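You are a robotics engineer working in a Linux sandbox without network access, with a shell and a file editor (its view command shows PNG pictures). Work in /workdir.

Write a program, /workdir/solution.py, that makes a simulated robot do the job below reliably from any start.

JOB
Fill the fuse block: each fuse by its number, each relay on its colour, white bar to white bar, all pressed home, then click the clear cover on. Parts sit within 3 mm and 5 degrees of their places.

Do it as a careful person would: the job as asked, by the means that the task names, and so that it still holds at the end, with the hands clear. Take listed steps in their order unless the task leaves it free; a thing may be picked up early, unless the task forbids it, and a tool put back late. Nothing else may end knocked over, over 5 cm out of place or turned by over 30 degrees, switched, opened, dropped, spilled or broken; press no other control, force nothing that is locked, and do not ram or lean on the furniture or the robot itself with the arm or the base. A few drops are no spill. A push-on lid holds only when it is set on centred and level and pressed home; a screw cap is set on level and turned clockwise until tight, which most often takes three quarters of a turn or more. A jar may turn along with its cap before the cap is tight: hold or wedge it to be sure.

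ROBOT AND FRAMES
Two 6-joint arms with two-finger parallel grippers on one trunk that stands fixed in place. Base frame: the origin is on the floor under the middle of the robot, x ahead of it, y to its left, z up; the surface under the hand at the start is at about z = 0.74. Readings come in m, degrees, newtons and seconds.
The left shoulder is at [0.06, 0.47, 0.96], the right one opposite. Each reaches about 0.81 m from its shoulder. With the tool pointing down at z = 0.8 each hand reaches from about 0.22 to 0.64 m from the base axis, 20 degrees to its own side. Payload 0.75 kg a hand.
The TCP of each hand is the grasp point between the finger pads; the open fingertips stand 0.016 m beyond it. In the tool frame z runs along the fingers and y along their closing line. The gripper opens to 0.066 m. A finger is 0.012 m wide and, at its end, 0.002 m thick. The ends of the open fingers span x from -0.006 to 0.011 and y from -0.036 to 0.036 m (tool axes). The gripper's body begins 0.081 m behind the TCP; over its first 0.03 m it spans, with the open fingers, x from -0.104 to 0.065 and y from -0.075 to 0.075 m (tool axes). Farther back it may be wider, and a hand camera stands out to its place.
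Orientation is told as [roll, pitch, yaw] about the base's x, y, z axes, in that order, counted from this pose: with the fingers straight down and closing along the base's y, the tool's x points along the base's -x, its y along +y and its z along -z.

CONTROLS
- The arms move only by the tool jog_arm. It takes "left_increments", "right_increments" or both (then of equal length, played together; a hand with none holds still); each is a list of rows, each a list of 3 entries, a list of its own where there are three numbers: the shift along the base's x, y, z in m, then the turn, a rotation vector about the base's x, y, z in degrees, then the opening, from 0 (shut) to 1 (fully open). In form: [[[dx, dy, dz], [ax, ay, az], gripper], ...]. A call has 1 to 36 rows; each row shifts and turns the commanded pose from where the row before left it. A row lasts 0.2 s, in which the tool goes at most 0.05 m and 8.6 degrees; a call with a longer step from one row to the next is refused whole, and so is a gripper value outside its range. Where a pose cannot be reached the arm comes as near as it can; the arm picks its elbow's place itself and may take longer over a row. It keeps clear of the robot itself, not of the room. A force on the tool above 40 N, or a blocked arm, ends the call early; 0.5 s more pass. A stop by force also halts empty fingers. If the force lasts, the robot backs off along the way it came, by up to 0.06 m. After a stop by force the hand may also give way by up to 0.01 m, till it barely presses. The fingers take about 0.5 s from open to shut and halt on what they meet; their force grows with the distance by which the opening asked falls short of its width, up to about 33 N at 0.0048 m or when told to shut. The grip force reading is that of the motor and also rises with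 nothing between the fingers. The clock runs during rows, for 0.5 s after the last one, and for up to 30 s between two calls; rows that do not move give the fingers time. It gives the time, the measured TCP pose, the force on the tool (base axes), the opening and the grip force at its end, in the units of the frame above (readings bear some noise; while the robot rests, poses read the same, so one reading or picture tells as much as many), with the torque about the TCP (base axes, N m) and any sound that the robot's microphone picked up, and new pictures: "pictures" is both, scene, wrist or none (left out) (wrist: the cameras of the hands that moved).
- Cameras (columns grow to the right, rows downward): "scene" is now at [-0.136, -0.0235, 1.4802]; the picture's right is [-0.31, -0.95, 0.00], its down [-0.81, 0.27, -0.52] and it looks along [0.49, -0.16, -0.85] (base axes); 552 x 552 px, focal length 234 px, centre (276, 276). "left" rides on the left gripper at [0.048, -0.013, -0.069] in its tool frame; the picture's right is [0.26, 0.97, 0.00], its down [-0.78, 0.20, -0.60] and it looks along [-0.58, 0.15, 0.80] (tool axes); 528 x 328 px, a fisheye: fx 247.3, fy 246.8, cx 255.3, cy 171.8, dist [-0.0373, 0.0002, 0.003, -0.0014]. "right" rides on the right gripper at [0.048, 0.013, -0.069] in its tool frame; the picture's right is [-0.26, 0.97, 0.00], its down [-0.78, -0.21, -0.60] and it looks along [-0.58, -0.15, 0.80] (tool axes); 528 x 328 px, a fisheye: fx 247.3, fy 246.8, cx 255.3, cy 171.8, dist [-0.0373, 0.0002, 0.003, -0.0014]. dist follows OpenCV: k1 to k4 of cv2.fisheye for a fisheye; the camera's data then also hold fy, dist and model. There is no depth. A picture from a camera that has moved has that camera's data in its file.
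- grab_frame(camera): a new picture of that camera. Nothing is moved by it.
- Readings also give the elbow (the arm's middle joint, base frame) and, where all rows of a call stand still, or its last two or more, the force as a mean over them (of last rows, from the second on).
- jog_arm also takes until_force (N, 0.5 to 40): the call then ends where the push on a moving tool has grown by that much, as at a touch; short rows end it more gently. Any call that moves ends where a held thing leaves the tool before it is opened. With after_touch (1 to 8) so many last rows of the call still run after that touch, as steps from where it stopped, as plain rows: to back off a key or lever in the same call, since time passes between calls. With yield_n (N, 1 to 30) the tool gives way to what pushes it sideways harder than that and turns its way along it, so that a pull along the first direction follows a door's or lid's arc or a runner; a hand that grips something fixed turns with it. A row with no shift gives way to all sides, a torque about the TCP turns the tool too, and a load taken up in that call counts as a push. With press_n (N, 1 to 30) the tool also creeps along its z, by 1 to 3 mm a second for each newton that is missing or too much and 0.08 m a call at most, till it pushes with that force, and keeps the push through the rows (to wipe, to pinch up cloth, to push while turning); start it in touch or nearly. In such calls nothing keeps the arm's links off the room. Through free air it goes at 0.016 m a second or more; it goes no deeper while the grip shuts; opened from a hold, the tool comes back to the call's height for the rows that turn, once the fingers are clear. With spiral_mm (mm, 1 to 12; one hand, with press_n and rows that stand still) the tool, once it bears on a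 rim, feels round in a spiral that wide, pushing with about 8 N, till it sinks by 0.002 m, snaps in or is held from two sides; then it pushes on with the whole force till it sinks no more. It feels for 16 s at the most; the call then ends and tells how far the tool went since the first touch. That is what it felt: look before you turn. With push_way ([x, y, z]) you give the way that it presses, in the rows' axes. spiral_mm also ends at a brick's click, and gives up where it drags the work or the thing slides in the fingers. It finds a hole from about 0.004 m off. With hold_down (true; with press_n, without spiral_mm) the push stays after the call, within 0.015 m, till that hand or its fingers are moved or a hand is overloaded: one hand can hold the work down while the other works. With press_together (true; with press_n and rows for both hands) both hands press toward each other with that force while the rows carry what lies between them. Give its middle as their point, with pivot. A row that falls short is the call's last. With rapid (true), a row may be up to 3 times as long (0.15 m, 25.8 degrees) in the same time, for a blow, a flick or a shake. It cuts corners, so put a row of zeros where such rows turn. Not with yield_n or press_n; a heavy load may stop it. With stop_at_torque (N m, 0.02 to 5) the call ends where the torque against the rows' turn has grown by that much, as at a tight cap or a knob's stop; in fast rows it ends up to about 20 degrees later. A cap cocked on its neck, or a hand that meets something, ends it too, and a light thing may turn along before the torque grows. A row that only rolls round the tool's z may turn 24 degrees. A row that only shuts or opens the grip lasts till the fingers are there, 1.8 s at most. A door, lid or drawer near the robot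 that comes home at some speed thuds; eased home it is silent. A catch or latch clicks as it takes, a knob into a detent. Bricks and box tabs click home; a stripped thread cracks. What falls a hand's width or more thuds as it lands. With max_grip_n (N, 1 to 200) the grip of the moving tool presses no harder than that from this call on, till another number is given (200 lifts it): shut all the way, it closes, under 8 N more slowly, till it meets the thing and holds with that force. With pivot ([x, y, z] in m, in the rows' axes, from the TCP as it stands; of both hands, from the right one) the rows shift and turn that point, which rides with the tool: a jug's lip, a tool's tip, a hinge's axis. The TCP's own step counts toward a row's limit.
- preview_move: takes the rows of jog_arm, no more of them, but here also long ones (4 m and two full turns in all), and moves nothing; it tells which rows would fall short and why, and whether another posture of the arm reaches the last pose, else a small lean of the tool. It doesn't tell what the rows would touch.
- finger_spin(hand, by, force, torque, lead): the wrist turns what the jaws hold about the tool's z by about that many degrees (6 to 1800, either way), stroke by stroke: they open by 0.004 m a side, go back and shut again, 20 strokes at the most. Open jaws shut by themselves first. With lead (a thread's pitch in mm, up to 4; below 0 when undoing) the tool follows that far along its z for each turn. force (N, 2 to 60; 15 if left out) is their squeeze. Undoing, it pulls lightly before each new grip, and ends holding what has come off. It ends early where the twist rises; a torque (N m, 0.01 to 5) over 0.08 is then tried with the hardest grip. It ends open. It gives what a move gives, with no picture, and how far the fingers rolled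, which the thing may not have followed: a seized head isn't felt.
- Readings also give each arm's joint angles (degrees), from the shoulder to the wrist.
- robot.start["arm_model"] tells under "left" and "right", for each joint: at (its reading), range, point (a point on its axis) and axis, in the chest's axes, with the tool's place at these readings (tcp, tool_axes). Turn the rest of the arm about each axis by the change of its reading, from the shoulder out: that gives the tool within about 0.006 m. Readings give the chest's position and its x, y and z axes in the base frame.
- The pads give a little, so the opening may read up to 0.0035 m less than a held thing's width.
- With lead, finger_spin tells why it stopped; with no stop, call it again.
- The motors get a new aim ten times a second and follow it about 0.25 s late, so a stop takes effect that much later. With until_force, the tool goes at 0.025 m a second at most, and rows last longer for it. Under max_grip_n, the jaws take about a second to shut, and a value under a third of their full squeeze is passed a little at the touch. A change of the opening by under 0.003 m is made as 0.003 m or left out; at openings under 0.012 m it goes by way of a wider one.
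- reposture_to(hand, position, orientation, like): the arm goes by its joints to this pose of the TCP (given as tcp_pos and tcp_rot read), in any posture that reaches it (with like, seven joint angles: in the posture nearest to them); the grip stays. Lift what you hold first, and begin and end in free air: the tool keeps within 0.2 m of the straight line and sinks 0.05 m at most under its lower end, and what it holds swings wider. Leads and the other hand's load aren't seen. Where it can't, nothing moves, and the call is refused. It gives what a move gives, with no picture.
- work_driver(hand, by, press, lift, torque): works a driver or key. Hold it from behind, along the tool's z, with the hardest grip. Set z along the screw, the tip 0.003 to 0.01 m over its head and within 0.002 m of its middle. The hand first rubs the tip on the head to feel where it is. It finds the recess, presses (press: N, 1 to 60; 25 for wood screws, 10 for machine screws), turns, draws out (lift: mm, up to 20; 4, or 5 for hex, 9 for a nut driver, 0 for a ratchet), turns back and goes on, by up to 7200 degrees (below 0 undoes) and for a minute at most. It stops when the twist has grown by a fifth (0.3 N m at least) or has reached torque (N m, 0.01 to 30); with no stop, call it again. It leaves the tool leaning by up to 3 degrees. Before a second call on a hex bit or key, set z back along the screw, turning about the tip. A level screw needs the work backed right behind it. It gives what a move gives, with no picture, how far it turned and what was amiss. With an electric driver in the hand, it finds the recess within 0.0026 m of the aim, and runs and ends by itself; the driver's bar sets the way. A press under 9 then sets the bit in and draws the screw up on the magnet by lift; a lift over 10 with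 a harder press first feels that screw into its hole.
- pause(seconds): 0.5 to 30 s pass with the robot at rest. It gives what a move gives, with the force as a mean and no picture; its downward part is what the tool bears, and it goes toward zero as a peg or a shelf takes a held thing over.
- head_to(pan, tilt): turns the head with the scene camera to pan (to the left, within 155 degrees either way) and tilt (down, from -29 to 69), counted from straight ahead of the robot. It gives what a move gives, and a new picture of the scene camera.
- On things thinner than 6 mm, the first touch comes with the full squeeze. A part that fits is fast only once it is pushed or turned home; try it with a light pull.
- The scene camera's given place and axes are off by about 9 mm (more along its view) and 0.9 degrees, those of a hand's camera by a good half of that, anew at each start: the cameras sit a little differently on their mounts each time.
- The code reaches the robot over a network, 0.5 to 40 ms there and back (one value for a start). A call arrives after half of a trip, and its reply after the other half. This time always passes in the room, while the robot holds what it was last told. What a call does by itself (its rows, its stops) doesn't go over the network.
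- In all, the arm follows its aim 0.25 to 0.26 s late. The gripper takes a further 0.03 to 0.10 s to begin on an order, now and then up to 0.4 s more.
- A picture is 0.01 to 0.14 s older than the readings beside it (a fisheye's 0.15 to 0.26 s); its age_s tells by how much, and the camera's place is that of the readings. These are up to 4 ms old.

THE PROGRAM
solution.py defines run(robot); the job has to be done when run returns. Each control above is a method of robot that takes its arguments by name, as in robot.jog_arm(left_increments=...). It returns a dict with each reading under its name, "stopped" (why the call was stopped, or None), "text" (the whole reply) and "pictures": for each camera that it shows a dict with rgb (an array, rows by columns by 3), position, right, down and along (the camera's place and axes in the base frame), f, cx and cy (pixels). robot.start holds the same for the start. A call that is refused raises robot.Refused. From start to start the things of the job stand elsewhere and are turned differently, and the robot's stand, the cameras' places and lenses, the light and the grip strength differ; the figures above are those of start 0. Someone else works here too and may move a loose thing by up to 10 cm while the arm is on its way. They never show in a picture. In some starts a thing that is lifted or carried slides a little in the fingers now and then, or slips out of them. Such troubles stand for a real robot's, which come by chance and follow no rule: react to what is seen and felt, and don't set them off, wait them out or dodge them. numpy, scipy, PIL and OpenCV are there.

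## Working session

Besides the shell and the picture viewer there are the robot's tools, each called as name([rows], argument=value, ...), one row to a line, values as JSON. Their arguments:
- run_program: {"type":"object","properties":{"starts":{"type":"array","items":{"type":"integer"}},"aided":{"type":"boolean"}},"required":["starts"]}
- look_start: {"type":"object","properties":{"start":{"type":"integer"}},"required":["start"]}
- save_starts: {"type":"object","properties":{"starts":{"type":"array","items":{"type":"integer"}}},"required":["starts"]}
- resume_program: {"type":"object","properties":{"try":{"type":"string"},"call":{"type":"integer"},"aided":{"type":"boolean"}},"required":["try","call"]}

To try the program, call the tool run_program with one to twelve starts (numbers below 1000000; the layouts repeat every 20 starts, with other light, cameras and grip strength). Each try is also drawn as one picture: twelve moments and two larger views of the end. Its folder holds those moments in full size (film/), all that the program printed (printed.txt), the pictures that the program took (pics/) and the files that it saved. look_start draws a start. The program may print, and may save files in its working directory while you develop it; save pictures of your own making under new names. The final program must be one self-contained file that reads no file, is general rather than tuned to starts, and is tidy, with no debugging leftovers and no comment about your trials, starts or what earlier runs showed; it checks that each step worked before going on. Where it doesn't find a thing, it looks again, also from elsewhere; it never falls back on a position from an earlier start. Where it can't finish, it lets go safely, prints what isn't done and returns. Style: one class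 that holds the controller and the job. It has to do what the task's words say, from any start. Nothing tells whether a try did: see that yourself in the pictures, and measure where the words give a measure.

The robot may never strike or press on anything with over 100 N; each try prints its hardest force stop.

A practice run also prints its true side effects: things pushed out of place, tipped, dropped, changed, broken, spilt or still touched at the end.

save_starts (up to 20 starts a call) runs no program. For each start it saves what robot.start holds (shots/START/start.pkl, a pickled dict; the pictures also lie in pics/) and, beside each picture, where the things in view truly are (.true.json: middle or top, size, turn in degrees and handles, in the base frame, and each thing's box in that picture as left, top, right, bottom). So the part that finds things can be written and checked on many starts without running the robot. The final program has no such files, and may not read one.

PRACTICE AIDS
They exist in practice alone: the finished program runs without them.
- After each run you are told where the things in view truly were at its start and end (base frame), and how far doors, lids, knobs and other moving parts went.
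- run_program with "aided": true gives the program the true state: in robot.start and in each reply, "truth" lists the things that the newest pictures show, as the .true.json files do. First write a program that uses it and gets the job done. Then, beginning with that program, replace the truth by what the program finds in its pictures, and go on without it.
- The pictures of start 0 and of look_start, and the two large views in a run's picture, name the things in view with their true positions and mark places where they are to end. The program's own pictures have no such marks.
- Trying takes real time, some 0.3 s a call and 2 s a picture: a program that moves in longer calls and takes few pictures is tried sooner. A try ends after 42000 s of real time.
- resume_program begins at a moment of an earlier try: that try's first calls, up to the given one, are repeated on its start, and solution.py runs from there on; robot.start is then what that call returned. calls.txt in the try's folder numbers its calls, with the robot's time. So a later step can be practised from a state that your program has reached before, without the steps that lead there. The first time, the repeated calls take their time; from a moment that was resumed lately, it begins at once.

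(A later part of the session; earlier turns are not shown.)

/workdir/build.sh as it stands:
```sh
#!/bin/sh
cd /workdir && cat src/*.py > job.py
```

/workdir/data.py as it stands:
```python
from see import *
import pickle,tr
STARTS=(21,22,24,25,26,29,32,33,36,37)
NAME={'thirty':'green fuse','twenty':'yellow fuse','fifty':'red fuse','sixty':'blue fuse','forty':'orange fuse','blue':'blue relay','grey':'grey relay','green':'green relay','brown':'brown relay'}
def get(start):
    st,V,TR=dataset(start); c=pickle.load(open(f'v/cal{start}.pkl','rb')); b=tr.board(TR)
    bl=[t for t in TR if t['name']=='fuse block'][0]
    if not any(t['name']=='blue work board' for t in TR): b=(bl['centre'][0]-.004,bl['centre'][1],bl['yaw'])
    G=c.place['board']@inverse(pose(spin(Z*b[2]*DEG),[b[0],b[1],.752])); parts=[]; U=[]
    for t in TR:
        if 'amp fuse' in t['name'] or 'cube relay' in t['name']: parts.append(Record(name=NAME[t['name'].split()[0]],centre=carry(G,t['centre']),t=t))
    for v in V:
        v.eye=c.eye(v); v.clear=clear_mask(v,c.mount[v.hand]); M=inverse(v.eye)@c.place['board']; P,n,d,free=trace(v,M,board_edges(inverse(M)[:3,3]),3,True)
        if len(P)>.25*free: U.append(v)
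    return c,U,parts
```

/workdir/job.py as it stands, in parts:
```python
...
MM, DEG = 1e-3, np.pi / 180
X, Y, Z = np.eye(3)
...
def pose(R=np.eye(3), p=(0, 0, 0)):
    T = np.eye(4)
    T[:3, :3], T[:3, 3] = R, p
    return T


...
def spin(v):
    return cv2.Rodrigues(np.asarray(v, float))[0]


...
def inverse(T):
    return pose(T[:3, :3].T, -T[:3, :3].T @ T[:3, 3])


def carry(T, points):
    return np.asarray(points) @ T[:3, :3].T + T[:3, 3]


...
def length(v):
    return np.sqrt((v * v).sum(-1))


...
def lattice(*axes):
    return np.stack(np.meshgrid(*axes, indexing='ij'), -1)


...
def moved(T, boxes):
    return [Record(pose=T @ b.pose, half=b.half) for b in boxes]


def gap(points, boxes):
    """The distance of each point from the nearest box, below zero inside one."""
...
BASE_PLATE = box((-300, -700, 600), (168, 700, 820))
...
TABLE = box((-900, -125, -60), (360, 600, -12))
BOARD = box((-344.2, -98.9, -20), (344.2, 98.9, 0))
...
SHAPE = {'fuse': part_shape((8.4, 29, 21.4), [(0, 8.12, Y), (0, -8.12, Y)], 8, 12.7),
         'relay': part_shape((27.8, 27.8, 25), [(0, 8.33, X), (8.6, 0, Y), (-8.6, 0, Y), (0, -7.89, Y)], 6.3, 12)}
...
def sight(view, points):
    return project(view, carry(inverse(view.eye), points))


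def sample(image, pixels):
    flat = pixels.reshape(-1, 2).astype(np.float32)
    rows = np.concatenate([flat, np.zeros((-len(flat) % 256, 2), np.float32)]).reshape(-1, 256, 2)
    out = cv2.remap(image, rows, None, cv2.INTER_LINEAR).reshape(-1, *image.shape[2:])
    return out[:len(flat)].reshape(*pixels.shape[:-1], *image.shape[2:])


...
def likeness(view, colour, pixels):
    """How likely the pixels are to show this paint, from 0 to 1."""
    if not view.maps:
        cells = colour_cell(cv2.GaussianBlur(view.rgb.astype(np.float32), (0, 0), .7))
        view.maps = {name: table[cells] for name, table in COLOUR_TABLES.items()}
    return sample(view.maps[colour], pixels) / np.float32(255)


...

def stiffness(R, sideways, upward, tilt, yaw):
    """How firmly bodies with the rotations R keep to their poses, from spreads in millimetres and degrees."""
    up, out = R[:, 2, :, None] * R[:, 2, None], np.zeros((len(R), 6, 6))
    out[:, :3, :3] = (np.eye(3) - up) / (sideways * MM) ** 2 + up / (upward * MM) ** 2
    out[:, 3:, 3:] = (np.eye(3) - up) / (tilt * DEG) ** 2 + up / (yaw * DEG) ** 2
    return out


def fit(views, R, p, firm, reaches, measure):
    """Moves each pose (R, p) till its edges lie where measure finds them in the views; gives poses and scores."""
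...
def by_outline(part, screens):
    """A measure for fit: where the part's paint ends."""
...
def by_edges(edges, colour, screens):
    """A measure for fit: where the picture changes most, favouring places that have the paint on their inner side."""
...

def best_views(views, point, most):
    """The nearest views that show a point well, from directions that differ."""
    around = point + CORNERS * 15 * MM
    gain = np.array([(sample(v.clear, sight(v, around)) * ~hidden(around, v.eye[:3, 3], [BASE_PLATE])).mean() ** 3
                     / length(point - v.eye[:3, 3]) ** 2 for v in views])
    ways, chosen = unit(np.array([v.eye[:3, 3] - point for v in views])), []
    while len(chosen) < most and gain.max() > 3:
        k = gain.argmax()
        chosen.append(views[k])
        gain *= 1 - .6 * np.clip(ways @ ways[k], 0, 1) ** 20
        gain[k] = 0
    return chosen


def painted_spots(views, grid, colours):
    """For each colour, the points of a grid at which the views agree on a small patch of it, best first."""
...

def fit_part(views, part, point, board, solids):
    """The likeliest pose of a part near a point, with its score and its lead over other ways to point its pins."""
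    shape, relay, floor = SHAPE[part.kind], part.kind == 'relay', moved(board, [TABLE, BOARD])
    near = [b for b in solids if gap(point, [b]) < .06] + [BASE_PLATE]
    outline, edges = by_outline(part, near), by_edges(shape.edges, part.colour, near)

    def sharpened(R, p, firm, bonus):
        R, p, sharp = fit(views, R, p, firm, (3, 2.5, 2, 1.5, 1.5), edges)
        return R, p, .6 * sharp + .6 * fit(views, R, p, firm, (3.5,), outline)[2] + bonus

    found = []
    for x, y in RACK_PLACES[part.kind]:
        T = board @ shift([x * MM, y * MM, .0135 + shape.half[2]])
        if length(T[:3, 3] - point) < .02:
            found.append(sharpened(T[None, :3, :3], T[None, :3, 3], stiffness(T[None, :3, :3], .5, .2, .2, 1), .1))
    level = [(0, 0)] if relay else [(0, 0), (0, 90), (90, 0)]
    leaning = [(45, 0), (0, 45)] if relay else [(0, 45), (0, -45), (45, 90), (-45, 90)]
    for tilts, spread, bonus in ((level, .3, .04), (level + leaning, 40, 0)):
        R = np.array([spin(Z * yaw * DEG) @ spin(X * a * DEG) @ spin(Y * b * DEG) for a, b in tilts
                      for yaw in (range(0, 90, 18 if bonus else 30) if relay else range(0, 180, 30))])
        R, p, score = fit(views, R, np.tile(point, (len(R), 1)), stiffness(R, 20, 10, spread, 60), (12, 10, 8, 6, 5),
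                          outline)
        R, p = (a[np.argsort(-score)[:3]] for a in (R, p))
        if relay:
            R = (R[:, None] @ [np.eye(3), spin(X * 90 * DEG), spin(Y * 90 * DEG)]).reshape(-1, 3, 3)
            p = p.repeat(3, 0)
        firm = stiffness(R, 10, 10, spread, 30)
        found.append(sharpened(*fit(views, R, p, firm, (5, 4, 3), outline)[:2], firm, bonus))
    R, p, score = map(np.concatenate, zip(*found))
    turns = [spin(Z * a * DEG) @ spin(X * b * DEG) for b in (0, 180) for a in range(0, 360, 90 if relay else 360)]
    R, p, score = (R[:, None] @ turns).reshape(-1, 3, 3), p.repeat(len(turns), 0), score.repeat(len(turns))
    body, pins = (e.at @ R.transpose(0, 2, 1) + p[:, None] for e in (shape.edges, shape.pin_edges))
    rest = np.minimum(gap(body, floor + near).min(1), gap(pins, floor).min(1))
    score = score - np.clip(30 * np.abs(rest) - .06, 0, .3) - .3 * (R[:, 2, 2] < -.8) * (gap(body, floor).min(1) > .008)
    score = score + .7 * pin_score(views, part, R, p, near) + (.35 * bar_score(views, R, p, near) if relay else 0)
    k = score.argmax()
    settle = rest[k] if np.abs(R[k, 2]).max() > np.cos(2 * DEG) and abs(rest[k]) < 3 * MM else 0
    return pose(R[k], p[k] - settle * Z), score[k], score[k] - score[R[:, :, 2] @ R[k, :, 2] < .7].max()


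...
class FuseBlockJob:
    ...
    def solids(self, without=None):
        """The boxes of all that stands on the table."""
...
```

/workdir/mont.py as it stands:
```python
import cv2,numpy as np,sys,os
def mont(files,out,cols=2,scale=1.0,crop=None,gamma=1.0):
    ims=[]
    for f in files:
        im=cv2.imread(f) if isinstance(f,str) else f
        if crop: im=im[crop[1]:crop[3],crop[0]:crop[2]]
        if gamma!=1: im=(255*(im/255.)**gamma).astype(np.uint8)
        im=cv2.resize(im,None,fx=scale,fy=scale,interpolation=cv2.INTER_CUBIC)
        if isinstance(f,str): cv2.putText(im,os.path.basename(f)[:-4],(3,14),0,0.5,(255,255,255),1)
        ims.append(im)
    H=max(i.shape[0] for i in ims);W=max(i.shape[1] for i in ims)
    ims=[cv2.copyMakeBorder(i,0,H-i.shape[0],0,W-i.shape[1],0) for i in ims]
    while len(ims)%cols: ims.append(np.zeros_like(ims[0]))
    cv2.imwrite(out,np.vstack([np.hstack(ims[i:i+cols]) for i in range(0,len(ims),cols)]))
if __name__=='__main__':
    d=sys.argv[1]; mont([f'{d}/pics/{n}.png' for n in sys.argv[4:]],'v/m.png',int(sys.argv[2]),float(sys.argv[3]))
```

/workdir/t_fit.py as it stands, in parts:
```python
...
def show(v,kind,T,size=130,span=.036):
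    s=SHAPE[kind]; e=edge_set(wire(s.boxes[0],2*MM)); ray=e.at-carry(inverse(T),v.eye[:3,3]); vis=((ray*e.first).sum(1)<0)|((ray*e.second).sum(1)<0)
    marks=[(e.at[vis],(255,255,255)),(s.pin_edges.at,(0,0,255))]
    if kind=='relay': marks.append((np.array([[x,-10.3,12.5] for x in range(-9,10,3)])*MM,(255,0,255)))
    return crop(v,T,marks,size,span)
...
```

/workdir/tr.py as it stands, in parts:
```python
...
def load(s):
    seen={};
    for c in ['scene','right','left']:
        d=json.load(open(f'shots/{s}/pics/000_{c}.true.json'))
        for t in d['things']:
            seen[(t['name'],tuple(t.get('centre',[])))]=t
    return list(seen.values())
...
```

```bash
cd /workdir && cat tr.py && python3 tr.py | cut -c1-260
```

```text
import json,glob,numpy as np
def load(s):
    seen={};
    for c in ['scene','right','left']:
        d=json.load(open(f'shots/{s}/pics/000_{c}.true.json'))
        for t in d['things']:
            seen[(t['name'],tuple(t.get('centre',[])))]=t
    return list(seen.values())
if __name__=='__main__':
  for s in range(20):
    T=load(s)
    b=[t for t in T if t['name']=='fuse block'][0]
    print('==',s,'block',b['centre'][:2],b['yaw'], 'n',sum('amp fuse' in t['name'] for t in T),sum('cube relay' in t['name'] for t in T))
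    for t in T:
        if 'amp fuse' in t['name'] or 'cube relay' in t['name'] or 'cover' in t['name']:
            c=np.array(t['centre'])-np.array(b['centre'])
            if t['tilt']==0 and abs((t['yaw']-b['yaw']+45)%90-45)<2 and 'cover' not in t['name']: 
                continue
            print('    %s rel(%.3f %.3f) abs %s yaw %d tilt %d %s'%(t['name'].split()[0]+' '+t['name'].split()[-1],c[0],c[1],t['centre'],t['yaw'],t['tilt'],t['foot_top_z']))
def board(TR):
    """rough board pose (x,y,yaw) from truth"""
    bd=[t for t in TR if t['name']=='blue work board']
    if bd: return (*bd[0]['centre'][:2],bd[0]['yaw'])
    b=[t for t in TR if t['name']=='fuse block'][0]
    f=[t for t in TR if 'amp fuse' in t['name'] and t['tilt']==0 and abs(t['yaw']+90)<3]
    return (np.mean([t['centre'][0] for t in f])+.05,b['centre'][1],f[0]['yaw'])
== 0 block [0.336, -0.255] -89.0 n 6 4
    grey relay rel(0.115 0.155) abs [0.451, -0.1, 0.754] yaw -27 tilt 90 [0.74, 0.768]
    green relay rel(0.076 0.391) abs [0.412, 0.136, 0.754] yaw -30 tilt 90 [0.74, 0.768]
    thirty fuse rel(-0.078 0.378) abs [0.258, 0.123, 0.744] yaw -95 tilt 88 [0.739, 0.749]
    sixty fuse rel(-0.086 0.448) abs [0.25, 0.193, 0.744] yaw 113 tilt 88 [0.739, 0.749]
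    clear cover rel(0.006 -0.248) abs [0.342, -0.503, 0.784] yaw -99 tilt 0 [0.752, 0.816]
== 1 block [0.285, -0.193] -89.0 n 6 4
    green relay rel(0.063 0.370) abs [0.348, 0.177, 0.759] yaw 120 tilt 90 [0.74, 0.778]
    thirty fuse rel(-0.076 0.368) abs [0.209, 0.175, 0.744] yaw 93 tilt 88 [0.739, 0.749]
    sixty fuse rel(0.063 0.458) abs [0.348, 0.265, 0.744] yaw 17 tilt 88 [0.739, 0.749]
    clear cover rel(0.000 -0.237) abs [0.285, -0.43, 0.784] yaw -89 tilt 0 [0.752, 0.816]
== 2 block [0.288, -0.208] -90.0 n 6 4
    green relay rel(0.079 0.319) abs [0.367, 0.111, 0.766] yaw -138 tilt 90 [0.752, 0.78]
    thirty fuse rel(0.096 0.401) abs [0.384, 0.193, 0.744] yaw -176 tilt 88 [0.739, 0.749]
    twenty fuse rel(-0.034 0.149) abs [0.254, -0.059, 0.771] yaw 41 tilt 0 [0.754, 0.788]
    clear cover rel(-0.002 -0.237) abs [0.286, -0.445, 0.784] yaw -90 tilt 0 [0.752, 0.816]
== 3 block [0.388, -0.202] -89.0 n 6 4
    green relay rel(0.035 0.415) abs [0.423, 0.213, 0.754] yaw 95 tilt 90 [0.74, 0.768]
    thirty fuse rel(-0.036 0.320) abs [0.352, 0.118, 0.77] yaw -3 tilt 2 [0.753, 0.788]
    sixty fuse rel(0.089 0.411) abs [0.477, 0.209, 0.744] yaw -61 tilt 88 [0.739, 0.749]
    clear cover rel(0.001 -0.237) abs [0.389, -0.439, 0.784] yaw -89 tilt 0 [0.752, 0.816]
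== 4 block [0.349, -0.161] -89.0 n 6 4
    blue relay rel(0.108 0.328) abs [0.457, 0.167, 0.761] yaw 44 tilt 119 [0.74, 0.783]
    grey relay rel(0.124 0.117) abs [0.473, -0.044, 0.754] yaw -2 tilt 90 [0.74, 0.768]
    green relay rel(0.027 0.372) abs [0.376, 0.211, 0.754] yaw 132 tilt 90 [0.74, 0.768]
    brown relay rel(0.079 0.173) abs [0.428, 0.012, 0.766] yaw 3 tilt 90 [0.752, 0.78]
    sixty fuse rel(-0.077 0.386) abs [0.272, 0.225, 0.744] yaw 98 tilt 88 [0.739, 0.749]
    clear cover rel(-0.001 -0.252) abs [0.348, -0.413, 0.784] yaw 84 tilt 0 [0.752, 0.816]
== 5 block [0.349, -0.31] -90.0 n 6 4
    blue relay rel(0.062 0.353) abs [0.411, 0.043, 0.763] yaw 90 tilt 110 [0.74, 0.787]
    grey relay rel(0.112 0.144) abs [0.461, -0.166, 0.754] yaw 115 tilt 90 [0.74, 0.768]
    green relay rel(0.088 0.395) abs [0.437, 0.085, 0.754] yaw -53 tilt 90 [0.74, 0.768]
    sixty fuse rel(-0.032 0.388) abs [0.317, 0.078, 0.744] yaw 137 tilt 88 [0.739, 0.749]
    clear cover rel(-0.003 -0.237) abs [0.346, -0.547, 0.784] yaw -90 tilt 0 [0.752, 0.816]
== 6 block [0.284, -0.209] -91.0 n 6 4
    green relay rel(0.063 0.383) abs [0.347, 0.174, 0.758] yaw 113 tilt 180 [0.74, 0.777]
    thirty fuse rel(-0.058 0.353) abs [0.226, 0.144, 0.752] yaw 90 tilt 87 [0.739, 0.765]
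    sixty fuse rel(-0.037 0.450) abs [0.247, 0.241, 0.744] yaw -46 tilt 88 [0.739, 0.749]
    forty fuse rel(-0.010 0.282) abs [0.274, 0.073, 0.756] yaw 87 tilt 88 [0.751, 0.761]
    clear cover rel(0.019 -0.240) abs [0.303, -0.449, 0.784] yaw 174 tilt 0 [0.752, 0.816]
== 7 block [0.346, -0.125] -91.0 n 6 4
    grey relay rel(0.138 0.101) abs [0.484, -0.024, 0.754] yaw 8 tilt 90 [0.74, 0.768]
    green relay rel(0.117 0.312) abs [0.463, 0.187, 0.759] yaw 11 tilt 59 [0.734, 0.784]
    sixty fuse rel(-0.009 0.327) abs [0.337, 0.202, 0.756] yaw -71 tilt 88 [0.751, 0.761]
    clear cover rel(-0.007 -0.236) abs [0.339, -0.361, 0.784] yaw -91 tilt 0 [0.752, 0.816]
== 8 block [0.287, -0.245] -91.0 n 6 4
    grey relay rel(0.141 0.161) abs [0.428, -0.084, 0.754] yaw -38 tilt 90 [0.74, 0.768]
    green relay rel(0.062 0.402) abs [0.349, 0.157, 0.754] yaw 73 tilt 90 [0.74, 0.768]
    thirty fuse rel(-0.020 0.346) abs [0.267, 0.101, 0.756] yaw 89 tilt 88 [0.751, 0.761]
    clear cover rel(-0.009 -0.237) abs [0.278, -0.482, 0.784] yaw -91 tilt 0 [0.752, 0.816]
== 9 block [0.296, -0.159] -91.0 n 6 4
    blue relay rel(0.082 0.294) abs [0.378, 0.135, 0.766] yaw -25 tilt 90 [0.752, 0.78]
    grey relay rel(0.089 0.143) abs [0.385, -0.016, 0.766] yaw -10 tilt 90 [0.752, 0.78]
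    green relay rel(0.064 0.362) abs [0.36, 0.203, 0.754] yaw -158 tilt 90 [0.74, 0.768]
    brown relay rel(0.085 0.204) abs [0.381, 0.045, 0.766] yaw -112 tilt 90 [0.752, 0.78]
    thirty fuse rel(0.029 0.439) abs [0.325, 0.28, 0.744] yaw 8 tilt 88 [0.739, 0.749]
    clear cover rel(-0.006 -0.237) abs [0.29, -0.396, 0.784] yaw -91 tilt 0 [0.752, 0.816]
== 10 block [0.352, -0.14] -90.0 n 6 4
    blue relay rel(0.090 0.308) abs [0.442, 0.168, 0.766] yaw 25 tilt 90 [0.752, 0.78]
    green relay rel(0.034 0.388) abs [0.386, 0.248, 0.754] yaw 22 tilt 90 [0.74, 0.768]
    brown relay rel(0.083 0.190) abs [0.435, 0.05, 0.766] yaw 15 tilt 90 [0.752, 0.78]
    sixty fuse rel(-0.084 0.409) abs [0.268, 0.269, 0.744] yaw -79 tilt 88 [0.739, 0.749]
    clear cover rel(-0.004 -0.237) abs [0.348, -0.377, 0.784] yaw -90 tilt 0 [0.752, 0.816]
== 11 block [0.34, -0.121] -89.0 n 6 4
    grey relay rel(0.138 0.101) abs [0.478, -0.02, 0.754] yaw -118 tilt 90 [0.74, 0.768]
    green relay rel(0.086 0.374) abs [0.426, 0.253, 0.758] yaw 80 tilt 180 [0.74, 0.777]
    sixty fuse rel(-0.033 0.347) abs [0.307, 0.226, 0.756] yaw 57 tilt 88 [0.751, 0.761]
    clear cover rel(0.000 -0.237) abs [0.34, -0.358, 0.784] yaw -89 tilt 0 [0.752, 0.816]
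== 12 block [0.408, -0.259] 97.0 n 6 4
    blue relay rel(0.020 0.297) abs [0.428, 0.038, 0.772] yaw -89 tilt 0 [0.754, 0.791]
    grey relay rel(0.130 0.125) abs [0.538, -0.134, 0.754] yaw -121 tilt 90 [0.74, 0.768]
    green relay rel(0.068 0.378) abs [0.476, 0.119, 0.766] yaw 56 tilt 90 [0.752, 0.78]
    brown relay rel(0.066 0.246) abs [0.474, -0.013, 0.766] yaw -28 tilt 90 [0.752, 0.78]
    thirty fuse rel(-0.074 0.318) abs [0.334, 0.059, 0.771] yaw -89 tilt 0 [0.753, 0.788]
    twenty fuse rel(-0.073 0.256) abs [0.335, -0.003, 0.771] yaw -89 tilt 0 [0.753, 0.788]
    fifty fuse rel(-0.073 0.225) abs [0.335, -0.034, 0.771] yaw -89 tilt 0 [0.753, 0.788]
    sixty fuse rel(-0.057 0.392) abs [0.351, 0.133, 0.751] yaw 88 tilt 79 [0.737, 0.765]
    twenty fuse rel(-0.072 0.194) abs [0.336, -0.065, 0.771] yaw -89 tilt 0 [0.753, 0.788]
    forty fuse rel(-0.074 0.287) abs [0.334, 0.028, 0.771] yaw -89 tilt 0 [0.753, 0.788]
    clear cover rel(-0.016 -0.243) abs [0.392, -0.502, 0.784] yaw 92 tilt 0 [0.752, 0.816]
== 13 block [0.43, -0.132] -78.0 n 6 4
    blue relay rel(0.012 0.282) abs [0.442, 0.15, 0.772] yaw -90 tilt 0 [0.754, 0.791]
    grey relay rel(0.094 0.200) abs [0.524, 0.068, 0.754] yaw -63 tilt 90 [0.74, 0.768]
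    green relay rel(0.083 0.370) abs [0.513, 0.238, 0.761] yaw -22 tilt 119 [0.74, 0.783]
    brown relay rel(0.012 0.232) abs [0.442, 0.1, 0.772] yaw 180 tilt 0 [0.754, 0.791]
    thirty fuse rel(-0.081 0.305) abs [0.349, 0.173, 0.771] yaw -90 tilt 0 [0.753, 0.788]
    twenty fuse rel(-0.041 0.233) abs [0.389, 0.101, 0.756] yaw 76 tilt 88 [0.751, 0.761]
    fifty fuse rel(-0.037 0.163) abs [0.393, 0.031, 0.756] yaw 64 tilt 88 [0.751, 0.761]
    sixty fuse rel(-0.081 0.336) abs [0.349, 0.204, 0.771] yaw -90 tilt 0 [0.753, 0.788]
    twenty fuse rel(-0.082 0.181) abs [0.348, 0.049, 0.771] yaw -90 tilt 0 [0.753, 0.788]
    forty fuse rel(-0.082 0.274) abs [0.348, 0.142, 0.771] yaw -90 tilt 0 [0.753, 0.788]
    clear cover rel(-0.024 -0.264) abs [0.406, -0.396, 0.784] yaw -81 tilt 0 [0.752, 0.816]
== 14 block [0.352, -0.14] -90.0 n 6 4
    grey relay rel(0.097 0.152) abs [0.449, 0.012, 0.766] yaw -12 tilt 90 [0.752, 0.78]
    green relay rel(0.052 0.370) abs [0.404, 0.23, 0.759] yaw 121 tilt 90 [0.74, 0.777]
    thirty fuse rel(-0.057 0.344) abs [0.295, 0.204, 0.756] yaw 3 tilt 88 [0.751, 0.761]
    sixty fuse rel(-0.094 0.419) abs [0.258, 0.279, 0.744] yaw 13 tilt 88 [0.739, 0.749]
    clear cover rel(-0.004 -0.237) abs [0.348, -0.377, 0.784] yaw -90 tilt 0 [0.752, 0.816]
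== 15 block [0.338, -0.159] -89.0 n 6 4
    green relay rel(0.092 0.404) abs [0.43, 0.245, 0.754] yaw 127 tilt 90 [0.74, 0.768]
    thirty fuse rel(-0.077 0.393) abs [0.261, 0.234, 0.744] yaw 175 tilt 88 [0.739, 0.749]
    twenty fuse rel(-0.032 0.125) abs [0.306, -0.034, 0.756] yaw -1 tilt 88 [0.751, 0.761]
    clear cover rel(0.023 -0.234) abs [0.361, -0.393, 0.784] yaw -116 tilt 0 [0.752, 0.816]
== 16 block [0.351, -0.143] -90.0 n 6 4
    green relay rel(0.113 0.324) abs [0.464, 0.181, 0.758] yaw 2 tilt 57 [0.734, 0.781]
    thirty fuse rel(-0.023 0.348) abs [0.328, 0.205, 0.755] yaw 93 tilt 102 [0.74, 0.77]
    sixty fuse rel(-0.061 0.350) abs [0.29, 0.207, 0.753] yaw 92 tilt 83 [0.738, 0.767]
    forty fuse rel(-0.012 0.277) abs [0.339, 0.134, 0.756] yaw 3 tilt 88 [0.751, 0.761]
    clear cover rel(-0.003 -0.237) abs [0.348, -0.38, 0.784] yaw -90 tilt 0 [0.752, 0.816]
== 17 block [0.391, -0.153] -94.0 n 6 4
    blue relay rel(0.037 0.301) abs [0.428, 0.148, 0.772] yaw -89 tilt 0 [0.754, 0.791]
    grey relay rel(0.039 0.201) abs [0.43, 0.048, 0.772] yaw -89 tilt 0 [0.754, 0.791]
    green relay rel(0.036 0.351) abs [0.427, 0.198, 0.772] yaw 1 tilt 0 [0.754, 0.791]
    brown relay rel(0.038 0.251) abs [0.429, 0.098, 0.772] yaw -179 tilt 0 [0.754, 0.791]
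    thirty fuse rel(-0.039 0.393) abs [0.352, 0.24, 0.753] yaw 89 tilt 93 [0.74, 0.766]
    twenty fuse rel(-0.012 0.251) abs [0.379, 0.098, 0.756] yaw 118 tilt 88 [0.751, 0.761]
    fifty fuse rel(-0.009 0.196) abs [0.382, 0.043, 0.756] yaw -175 tilt 88 [0.751, 0.761]
    sixty fuse rel(-0.058 0.353) abs [0.333, 0.2, 0.771] yaw -89 tilt 0 [0.753, 0.788]
    twenty fuse rel(-0.055 0.198) abs [0.336, 0.045, 0.771] yaw -89 tilt 0 [0.753, 0.788]
    forty fuse rel(-0.057 0.291) abs [0.334, 0.138, 0.771] yaw -89 tilt 0 [0.753, 0.788]
    clear cover rel(0.032 -0.243) abs [0.423, -0.396, 0.784] yaw -5 tilt 0 [0.752, 0.816]
== 18 block [0.346, -0.16] -88.0 n 6 4
    grey relay rel(0.122 0.157) abs [0.468, -0.003, 0.754] yaw 159 tilt 90 [0.74, 0.768]
    green relay rel(0.078 0.341) abs [0.424, 0.181, 0.766] yaw 13 tilt 90 [0.752, 0.78]
    brown relay rel(0.077 0.187) abs [0.423, 0.027, 0.766] yaw 7 tilt 90 [0.752, 0.78]
    sixty fuse rel(-0.018 0.428) abs [0.328, 0.268, 0.744] yaw -33 tilt 88 [0.739, 0.749]
    clear cover rel(0.022 -0.249) abs [0.368, -0.409, 0.784] yaw -73 tilt 0 [0.752, 0.816]
== 19 block [0.352, -0.19] -90.0 n 6 4
    grey relay rel(0.132 0.130) abs [0.484, -0.06, 0.754] yaw 51 tilt 90 [0.74, 0.768]
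    green relay rel(0.096 0.373) abs [0.448, 0.183, 0.754] yaw -94 tilt 90 [0.74, 0.768]
    thirty fuse rel(-0.027 0.359) abs [0.325, 0.169, 0.751] yaw 53 tilt 104 [0.74, 0.762]
    sixty fuse rel(-0.052 0.378) abs [0.3, 0.188, 0.744] yaw -28 tilt 88 [0.739, 0.749]
    clear cover rel(0.024 -0.234) abs [0.376, -0.424, 0.784] yaw -109 tilt 0 [0.752, 0.816]
```

View /workdir/start0/pics/000_scene.png

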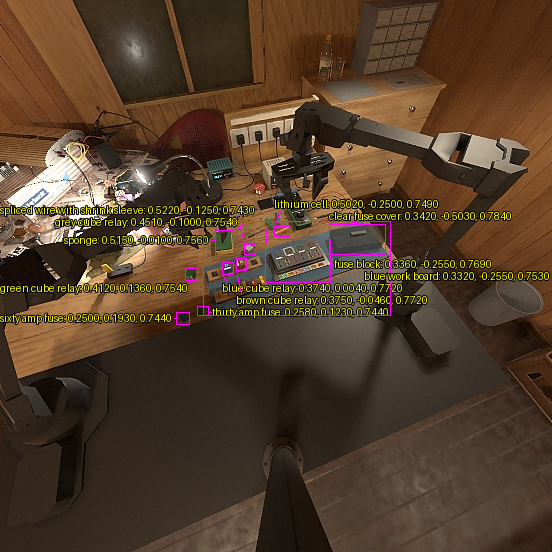

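```bash
cd /workdir && cat t_fit.py | head -60; cat > /tmp/a.py <<'E'
import sys,pickle; sys.path.insert(0,'/workdir')
from job import *
np.set_printoptions(suppress=True,precision=1,linewidth=160)
s,V=pickle.load(open('/workdir/runs/018_start53/state.pkl','rb'))
B=s.place['board']
grid = lattice(np.arange(-620, 340, 4), np.arange(-125, 250, 4), [-5, 4, 14, 26]) * MM
sp=painted_spots(V,carry(B,grid),{'green'})['green']
part=[p for p in s.parts if p.name=='green fuse'][0]
for pt in sp[:14]:
    ch=best_views(V,pt,6); sol=s.solids(part)
    r=fit_part(ch,part,pt,B,sol) if len(ch)>1 else None
    print(carry(inverse(B),pt)*1000,len(ch),'gap %.1f'%(gap(pt,sol[2:])*1000), r and (carry(inverse(B),r[0][:3,3])*1000,round(r[1],2)))
E
python3 /tmp/a.py
```

```text
from job import *
import data,pickle,sys,time,tr
from mont import mont
np.set_printoptions(suppress=True,linewidth=170,precision=1)
def convert(v):
    w=Record(hand=v.hand,rgb=v.rgb,eye=v.eye,maps={},clear=v.clear,focal=v.focal,centre=v.centre,dist=v.dist,q=v.q,width=v.width,tag=v.tag); return w
def crop(v,T,boxes,size=130,span=.036):
    c=T[:3,3]; z=unit(c-v.eye[:3,3]); x=unit(np.cross(v.eye[:3,1],z)); y=np.cross(z,x); g=np.linspace(-span,span,size)
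    uv=sight(v,c+g[None,:,None]*x+g[:,None,None]*y); im=cv2.remap(v.rgb,uv,None,cv2.INTER_CUBIC)[...,::-1].astype(float)
    im=np.clip(im*min(2.5,max(1,150/(1+np.percentile(im,90)))),0,255).astype(np.uint8).copy(); D=length(c-v.eye[:3,3])
    for P,col in boxes:
        Q=carry(T,P)-v.eye[:3,3]; Q=Q/(Q@z)[:,None]*D
        for u in np.c_[Q@x,Q@y]/span*(size-1)/2+(size-1)/2:
            if 0<=u.min() and u.max()<size-1: im[int(round(u[1])),int(round(u[0]))]=col
    return im
def show(v,kind,T,size=130,span=.036):
    s=SHAPE[kind]; e=edge_set(wire(s.boxes[0],2*MM)); ray=e.at-carry(inverse(T),v.eye[:3,3]); vis=((ray*e.first).sum(1)<0)|((ray*e.second).sum(1)<0)
    marks=[(e.at[vis],(255,255,255)),(s.pin_edges.at,(0,0,255))]
    if kind=='relay': marks.append((np.array([[x,-10.3,12.5] for x in range(-9,10,3)])*MM,(255,0,255)))
    return crop(v,T,marks,size,span)
if __name__=='__main__':
  ims=[]; close=int(sys.argv[1]); t0=time.time(); n=0; E=[]
  for start in data.STARTS:
    c,V,parts=data.get(start); S=[convert(v) for v in V if v.tag=='survey' or close and v.tag not in('block','cover')]; B=c.place['board']
    for q in parts:
        part=Record(colour=q.name.split()[0],kind=q.name.split()[1]); U=best_views(S,q.centre,7 if not close else 5)
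        T,sc,lead=fit_part(U,part,q.centre+[.003,-.003,0],B,moved(B,RACKS)); n+=1
        e=(carry(T,[0,0,-SHAPE[part.kind].pin_length/2])-q.centre)/MM; tilt=np.degrees(np.arccos(T[2,2])); bad=length(e)>4 or abs(tilt-q.t['tilt'])>8; E.append((sc,lead))
        if bad or lead<.08 or sc<.55: print(start,'%-12s'%q.name,'sc %.2f lead %.2f'%(sc,lead),np.round(e,1),'%.0f/%d'%(tilt,q.t['tilt']),'BAD' if bad else '')
        if bad:
            im=np.hstack([show(v,part.kind,T) for v in (U*2)[:4]]); cv2.putText(im,'%d %s'%(start,q.name),(2,12),0,.45,(255,255,255)); ims.append(im)
  print(n,(time.time()-t0)/n,np.percentile(E,[10,50,90],axis=0).round(2).tolist())
  if ims: mont(ims[:21],'v/m.png',3)
[-340.  123.   14.] 6 gap -4.4 (array([-341.3,  122.4,    7.9]), np.float64(0.63))
[-36. 187.   4.] 5 gap 100.4 (array([-39.2, 197.7,  -0.5]), np.float64(0.56))
[-40. -33.  14.] 6 gap 7.2 (array([-40.6, -25.2,  -2.9]), np.float64(0.5))
[ 68. 147.  14.] 4 gap 39.1 (array([ 74.2, 149.4,   8.1]), np.float64(0.53))
[-236.  131.   14.] 6 gap 36.6 (array([-234.8,  134. ,   16. ]), np.float64(0.13))
[-276.  139.   14.] 6 gap 49.9 (array([-270.8,  136.9,   15.3]), np.float64(0.02))
[ 92. 147.  14.] 3 gap 33.9 (array([ 91.7, 155.2,   5.8]), np.float64(0.73))
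[-280.  -45.   26.] 5 gap 25.7 (array([-281. ,  -48.3,   24.2]), np.float64(0.71))
[52. 87. 26.] 4 gap -4.6 (array([41. , 85.6, 23.3]), np.float64(0.38))
[-224.  203.   14.] 6 gap 73.9 (array([-224.5,  192.4,   17.6]), np.float64(0.18))
[-264.  207.   14.] 5 gap 97.1 (array([-255.8,  209.7,   11.4]), np.float64(0.23))
[20. 79. 26.] 5 gap -5.3 (array([29.5, 73.9, 26.5]), np.float64(0.42))
[ 60. 199.  14.] 4 gap 91.2 (array([ 62.9, 201.4,   6.2]), np.float64(0.52))
[-228.  167.   14.] 6 gap 44.8 (array([-230.8,  156.2,   15.2]), np.float64(-0.08))
```

```bash
cd /workdir && cat mont.py; cat > /tmp/a.py <<'E'
import sys,pickle; sys.path.insert(0,'/workdir')
from job import *
from t_fit import show
from mont import mont
s,V=pickle.load(open('/workdir/runs/018_start53/state.pkl','rb'))
B=s.place['board']
part=[p for p in s.parts if p.name=='green fuse'][0]; ims=[]
for pt in ([-280,-45,26],[92,147,14],[-36,187,4]):
    pt=carry(B,np.array(pt)*MM); ch=best_views(V,pt,6); T,sc,ld=fit_part(ch,part,pt,B,s.solids(part))
    ims.append(np.hstack([show(v,'fuse',T) for v in (ch*2)[:6]]))
mont(ims,'v/m.png',1)
E
python3 /tmp/a.py
```

```text
import cv2,numpy as np,sys,os
def mont(files,out,cols=2,scale=1.0,crop=None,gamma=1.0):
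    ims=[]
    for f in files:
        im=cv2.imread(f) if isinstance(f,str) else f
        if crop: im=im[crop[1]:crop[3],crop[0]:crop[2]]
        if gamma!=1: im=(255*(im/255.)**gamma).astype(np.uint8)
        im=cv2.resize(im,None,fx=scale,fy=scale,interpolation=cv2.INTER_CUBIC)
        if isinstance(f,str): cv2.putText(im,os.path.basename(f)[:-4],(3,14),0,0.5,(255,255,255),1)
        ims.append(im)
    H=max(i.shape[0] for i in ims);W=max(i.shape[1] for i in ims)
    ims=[cv2.copyMakeBorder(i,0,H-i.shape[0],0,W-i.shape[1],0) for i in ims]
    while len(ims)%cols: ims.append(np.zeros_like(ims[0]))
    cv2.imwrite(out,np.vstack([np.hstack(ims[i:i+cols]) for i in range(0,len(ims),cols)]))
if __name__=='__main__':
    d=sys.argv[1]; mont([f'{d}/pics/{n}.png' for n in sys.argv[4:]],'v/m.png',int(sys.argv[2]),float(sys.argv[3]))
```

View /workdir/v/m.png

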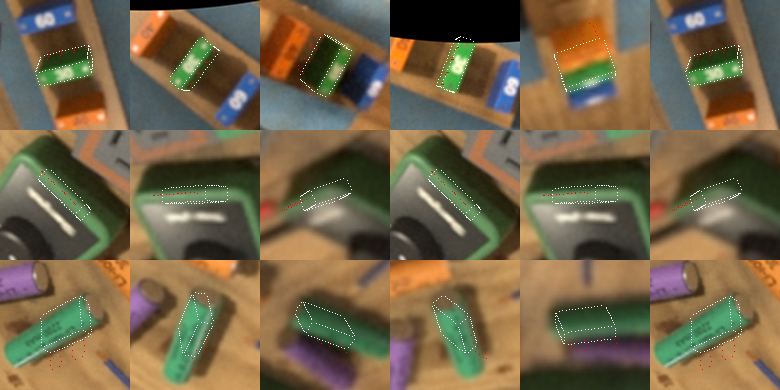

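```bash
cd /workdir && python3 - <<'E'
import re
p='src/4_parts.py'; s=open(p).read()
s=s.replace('''def best_views(views, point, most):''','''def spill(views, part, T):
    """How much the views agree that the paint goes on beside a part, as it does on a larger thing."""
    sides = np.array([side for side in (X, -X, Y, -Y, Z, -Z) if abs(T[2, :3] @ side) < .6])
    points = carry(T, sides * (SHAPE[part.kind].half + 8 * MM))
    paint = [np.where(sample(v.clear, sight(v, points)), likeness(v, part.colour, sight(v, points)), 1) for v in views]
    return np.min(paint, 0).max()


def best_views(views, point, most):''')
old=s[s.index("def fit_part("):s.index("    found = []\n")]
new='''def sharpen(views, part, R, p, firm, screens):
    """Fits nearly right poses of a part to its edges; gives them with their scores."""
    R, p, sharp = fit(views, R, p, firm, (3, 2.5, 2, 1.5, 1.5), by_edges(SHAPE[part.kind].edges, part.colour, screens))
    return R, p, .6 * sharp + .6 * fit(views, R, p, firm, (3.5,), by_outline(part, screens))[2]


def refit(view, part, T, axis, spreads, screens):
    """A part's pose near T in one view, and its score; the spreads are those of stiffness, with an axis for upward."""
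    R = np.array([spin(axis * turn * spreads[3] * DEG) @ T[:3, :3] for turn in (0, -1, 1)])
    firm = stiffness(np.tile(axis, (3, 1)) @ R, *spreads)
    reach = 1.6 * spreads[0] * MM * view.focal[0] / length(T[:3, 3] - view.eye[:3, 3]) + 3
    R, p, _ = fit([view], R, np.tile(T[:3, 3], (3, 1)), firm, np.geomspace(reach, 4, 5), by_outline(part, screens))
    R, p, score = sharpen([view], part, R, p, firm, screens)
    k = np.argmax(score + [.03, 0, 0])
    return pose(R[k], p[k]), score[k]


def fit_part(views, part, point, board, solids):
    """The likeliest pose of a part near a point, with its score and its lead over other ways to point its pins."""
    shape, relay, floor = SHAPE[part.kind], part.kind == 'relay', moved(board, [TABLE, BOARD])
    near = [b for b in solids if gap(point, [b]) < .06] + [BASE_PLATE]
    outline = by_outline(part, near)

    def sharpened(R, p, firm, bonus):
        R, p, score = sharpen(views, part, R, p, firm, near)
        return R, p, score + bonus

'''
s=s.replace(old,new)
s=s.replace("    return pose(R[k], p[k] - settle * Z), score[k], score[k] - score[R[:, :, 2] @ R[k, :, 2] < .7].max()",
"    T = pose(R[k], p[k] - settle * Z)\n    return T, score[k] - .4 * spill(views, part, T), score[k] - score[R[:, :, 2] @ R[k, :, 2] < .7].max()")
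s=s.replace('''def stiffness(R, sideways, upward, tilt, yaw):
    """How firmly bodies with the rotations R keep to their poses, from spreads in millimetres and degrees."""
    up, out = R[:, 2, :, None] * R[:, 2, None], np.zeros((len(R), 6, 6))''','''def stiffness(ups, sideways, upward, tilt, yaw):
    """How firmly bodies keep to their poses, from the upward way in each one's frame and spreads in mm and degrees."""
    up, out = ups[:, :, None] * ups[:, None], np.zeros((len(ups), 6, 6))''')
s=s.replace("stiffness(T[None, :3, :3], .5","stiffness(Z[None], .5").replace("stiffness(R, 20, 10","stiffness(R[:, 2], 20, 10").replace("stiffness(R, 10, 10","stiffness(R[:, 2], 10, 10")
s=s.replace("stiffness(np.tile(axis, (3, 1)) @ R, *spreads)","stiffness(axis @ R, *spreads)")
open(p,'w').write(s)
E
./build.sh; cat > /tmp/a.py <<'E'
import sys,pickle; sys.path.insert(0,'/workdir')
from job import *
np.set_printoptions(suppress=True,precision=1,linewidth=160)
s,V=pickle.load(open('/workdir/runs/018_start53/state.pkl','rb'))
B=s.place['board']
grid = lattice(np.arange(-620, 340, 4), np.arange(-125, 250, 4), [-5, 4, 14, 24, 33]) * MM
sp=painted_spots(V,carry(B,grid),{'green'})['green']
part=[p for p in s.parts if p.name=='green fuse'][0]
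for pt in sp[:10]:
    ch=best_views(V,pt,6); sol=s.solids(part)
    r=fit_part(ch,part,pt,B,sol) if len(ch)>1 else None
    print(carry(inverse(B),pt)*1000,len(ch),'gap %.1f'%(gap(pt,sol[2:])*1000), r and (carry(inverse(B),r[0][:3,3])*1000,round(r[1],2)))
E
python3 /tmp/a.py; python3 t_fit.py 0
```

```text
[-340.  123.   14.] 6 gap -4.4 (array([-341.3,  122.4,    7.9]), np.float64(0.62))
[-36. 187.   4.] 5 gap 100.4 (array([-39.2, 197.7,  -0.5]), np.float64(0.18))
[-40. -33.  14.] 6 gap 7.2 (array([-40.6, -25.2,  -2.9]), np.float64(0.5))
[-280.  -41.   33.] 5 gap 25.7 (array([-281. ,  -48.3,   24.2]), np.float64(0.71))
[ 68. 147.  14.] 4 gap 39.1 (array([ 74.2, 149.4,   8.1]), np.float64(0.53))
[-236.  131.   14.] 6 gap 36.6 (array([-234.8,  134. ,   16. ]), np.float64(-0.27))
[-276.  139.   14.] 6 gap 49.9 (array([-270.8,  136.9,   15.3]), np.float64(-0.36))
[ 92. 147.  14.] 3 gap 33.9 (array([ 91.7, 155.2,   5.8]), np.float64(0.38))
[52. 87. 33.] 4 gap -0.8 (array([46.7, 77.5, 27. ]), np.float64(0.43))
[20. 79. 33.] 5 gap -0.8 (array([32.1, 76.9, 30. ]), np.float64(0.1))
24 blue relay   sc 1.02 lead 0.08 [ 0.7 -0.6 -0. ] 119/119 
29 orange fuse  sc 0.51 lead 0.24 [ 2.2  0.6 -1.1] 0/0 
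33 grey relay   sc 1.01 lead 0.07 [-0.3  0.1  0. ] 90/90 
36 blue fuse    sc 1.04 lead 0.05 [-0.2  0.2 -0.3] 85/83 
100 0.21633778810501098 [[0.75, 0.16], [0.92, 0.23], [1.11, 0.4]]
```

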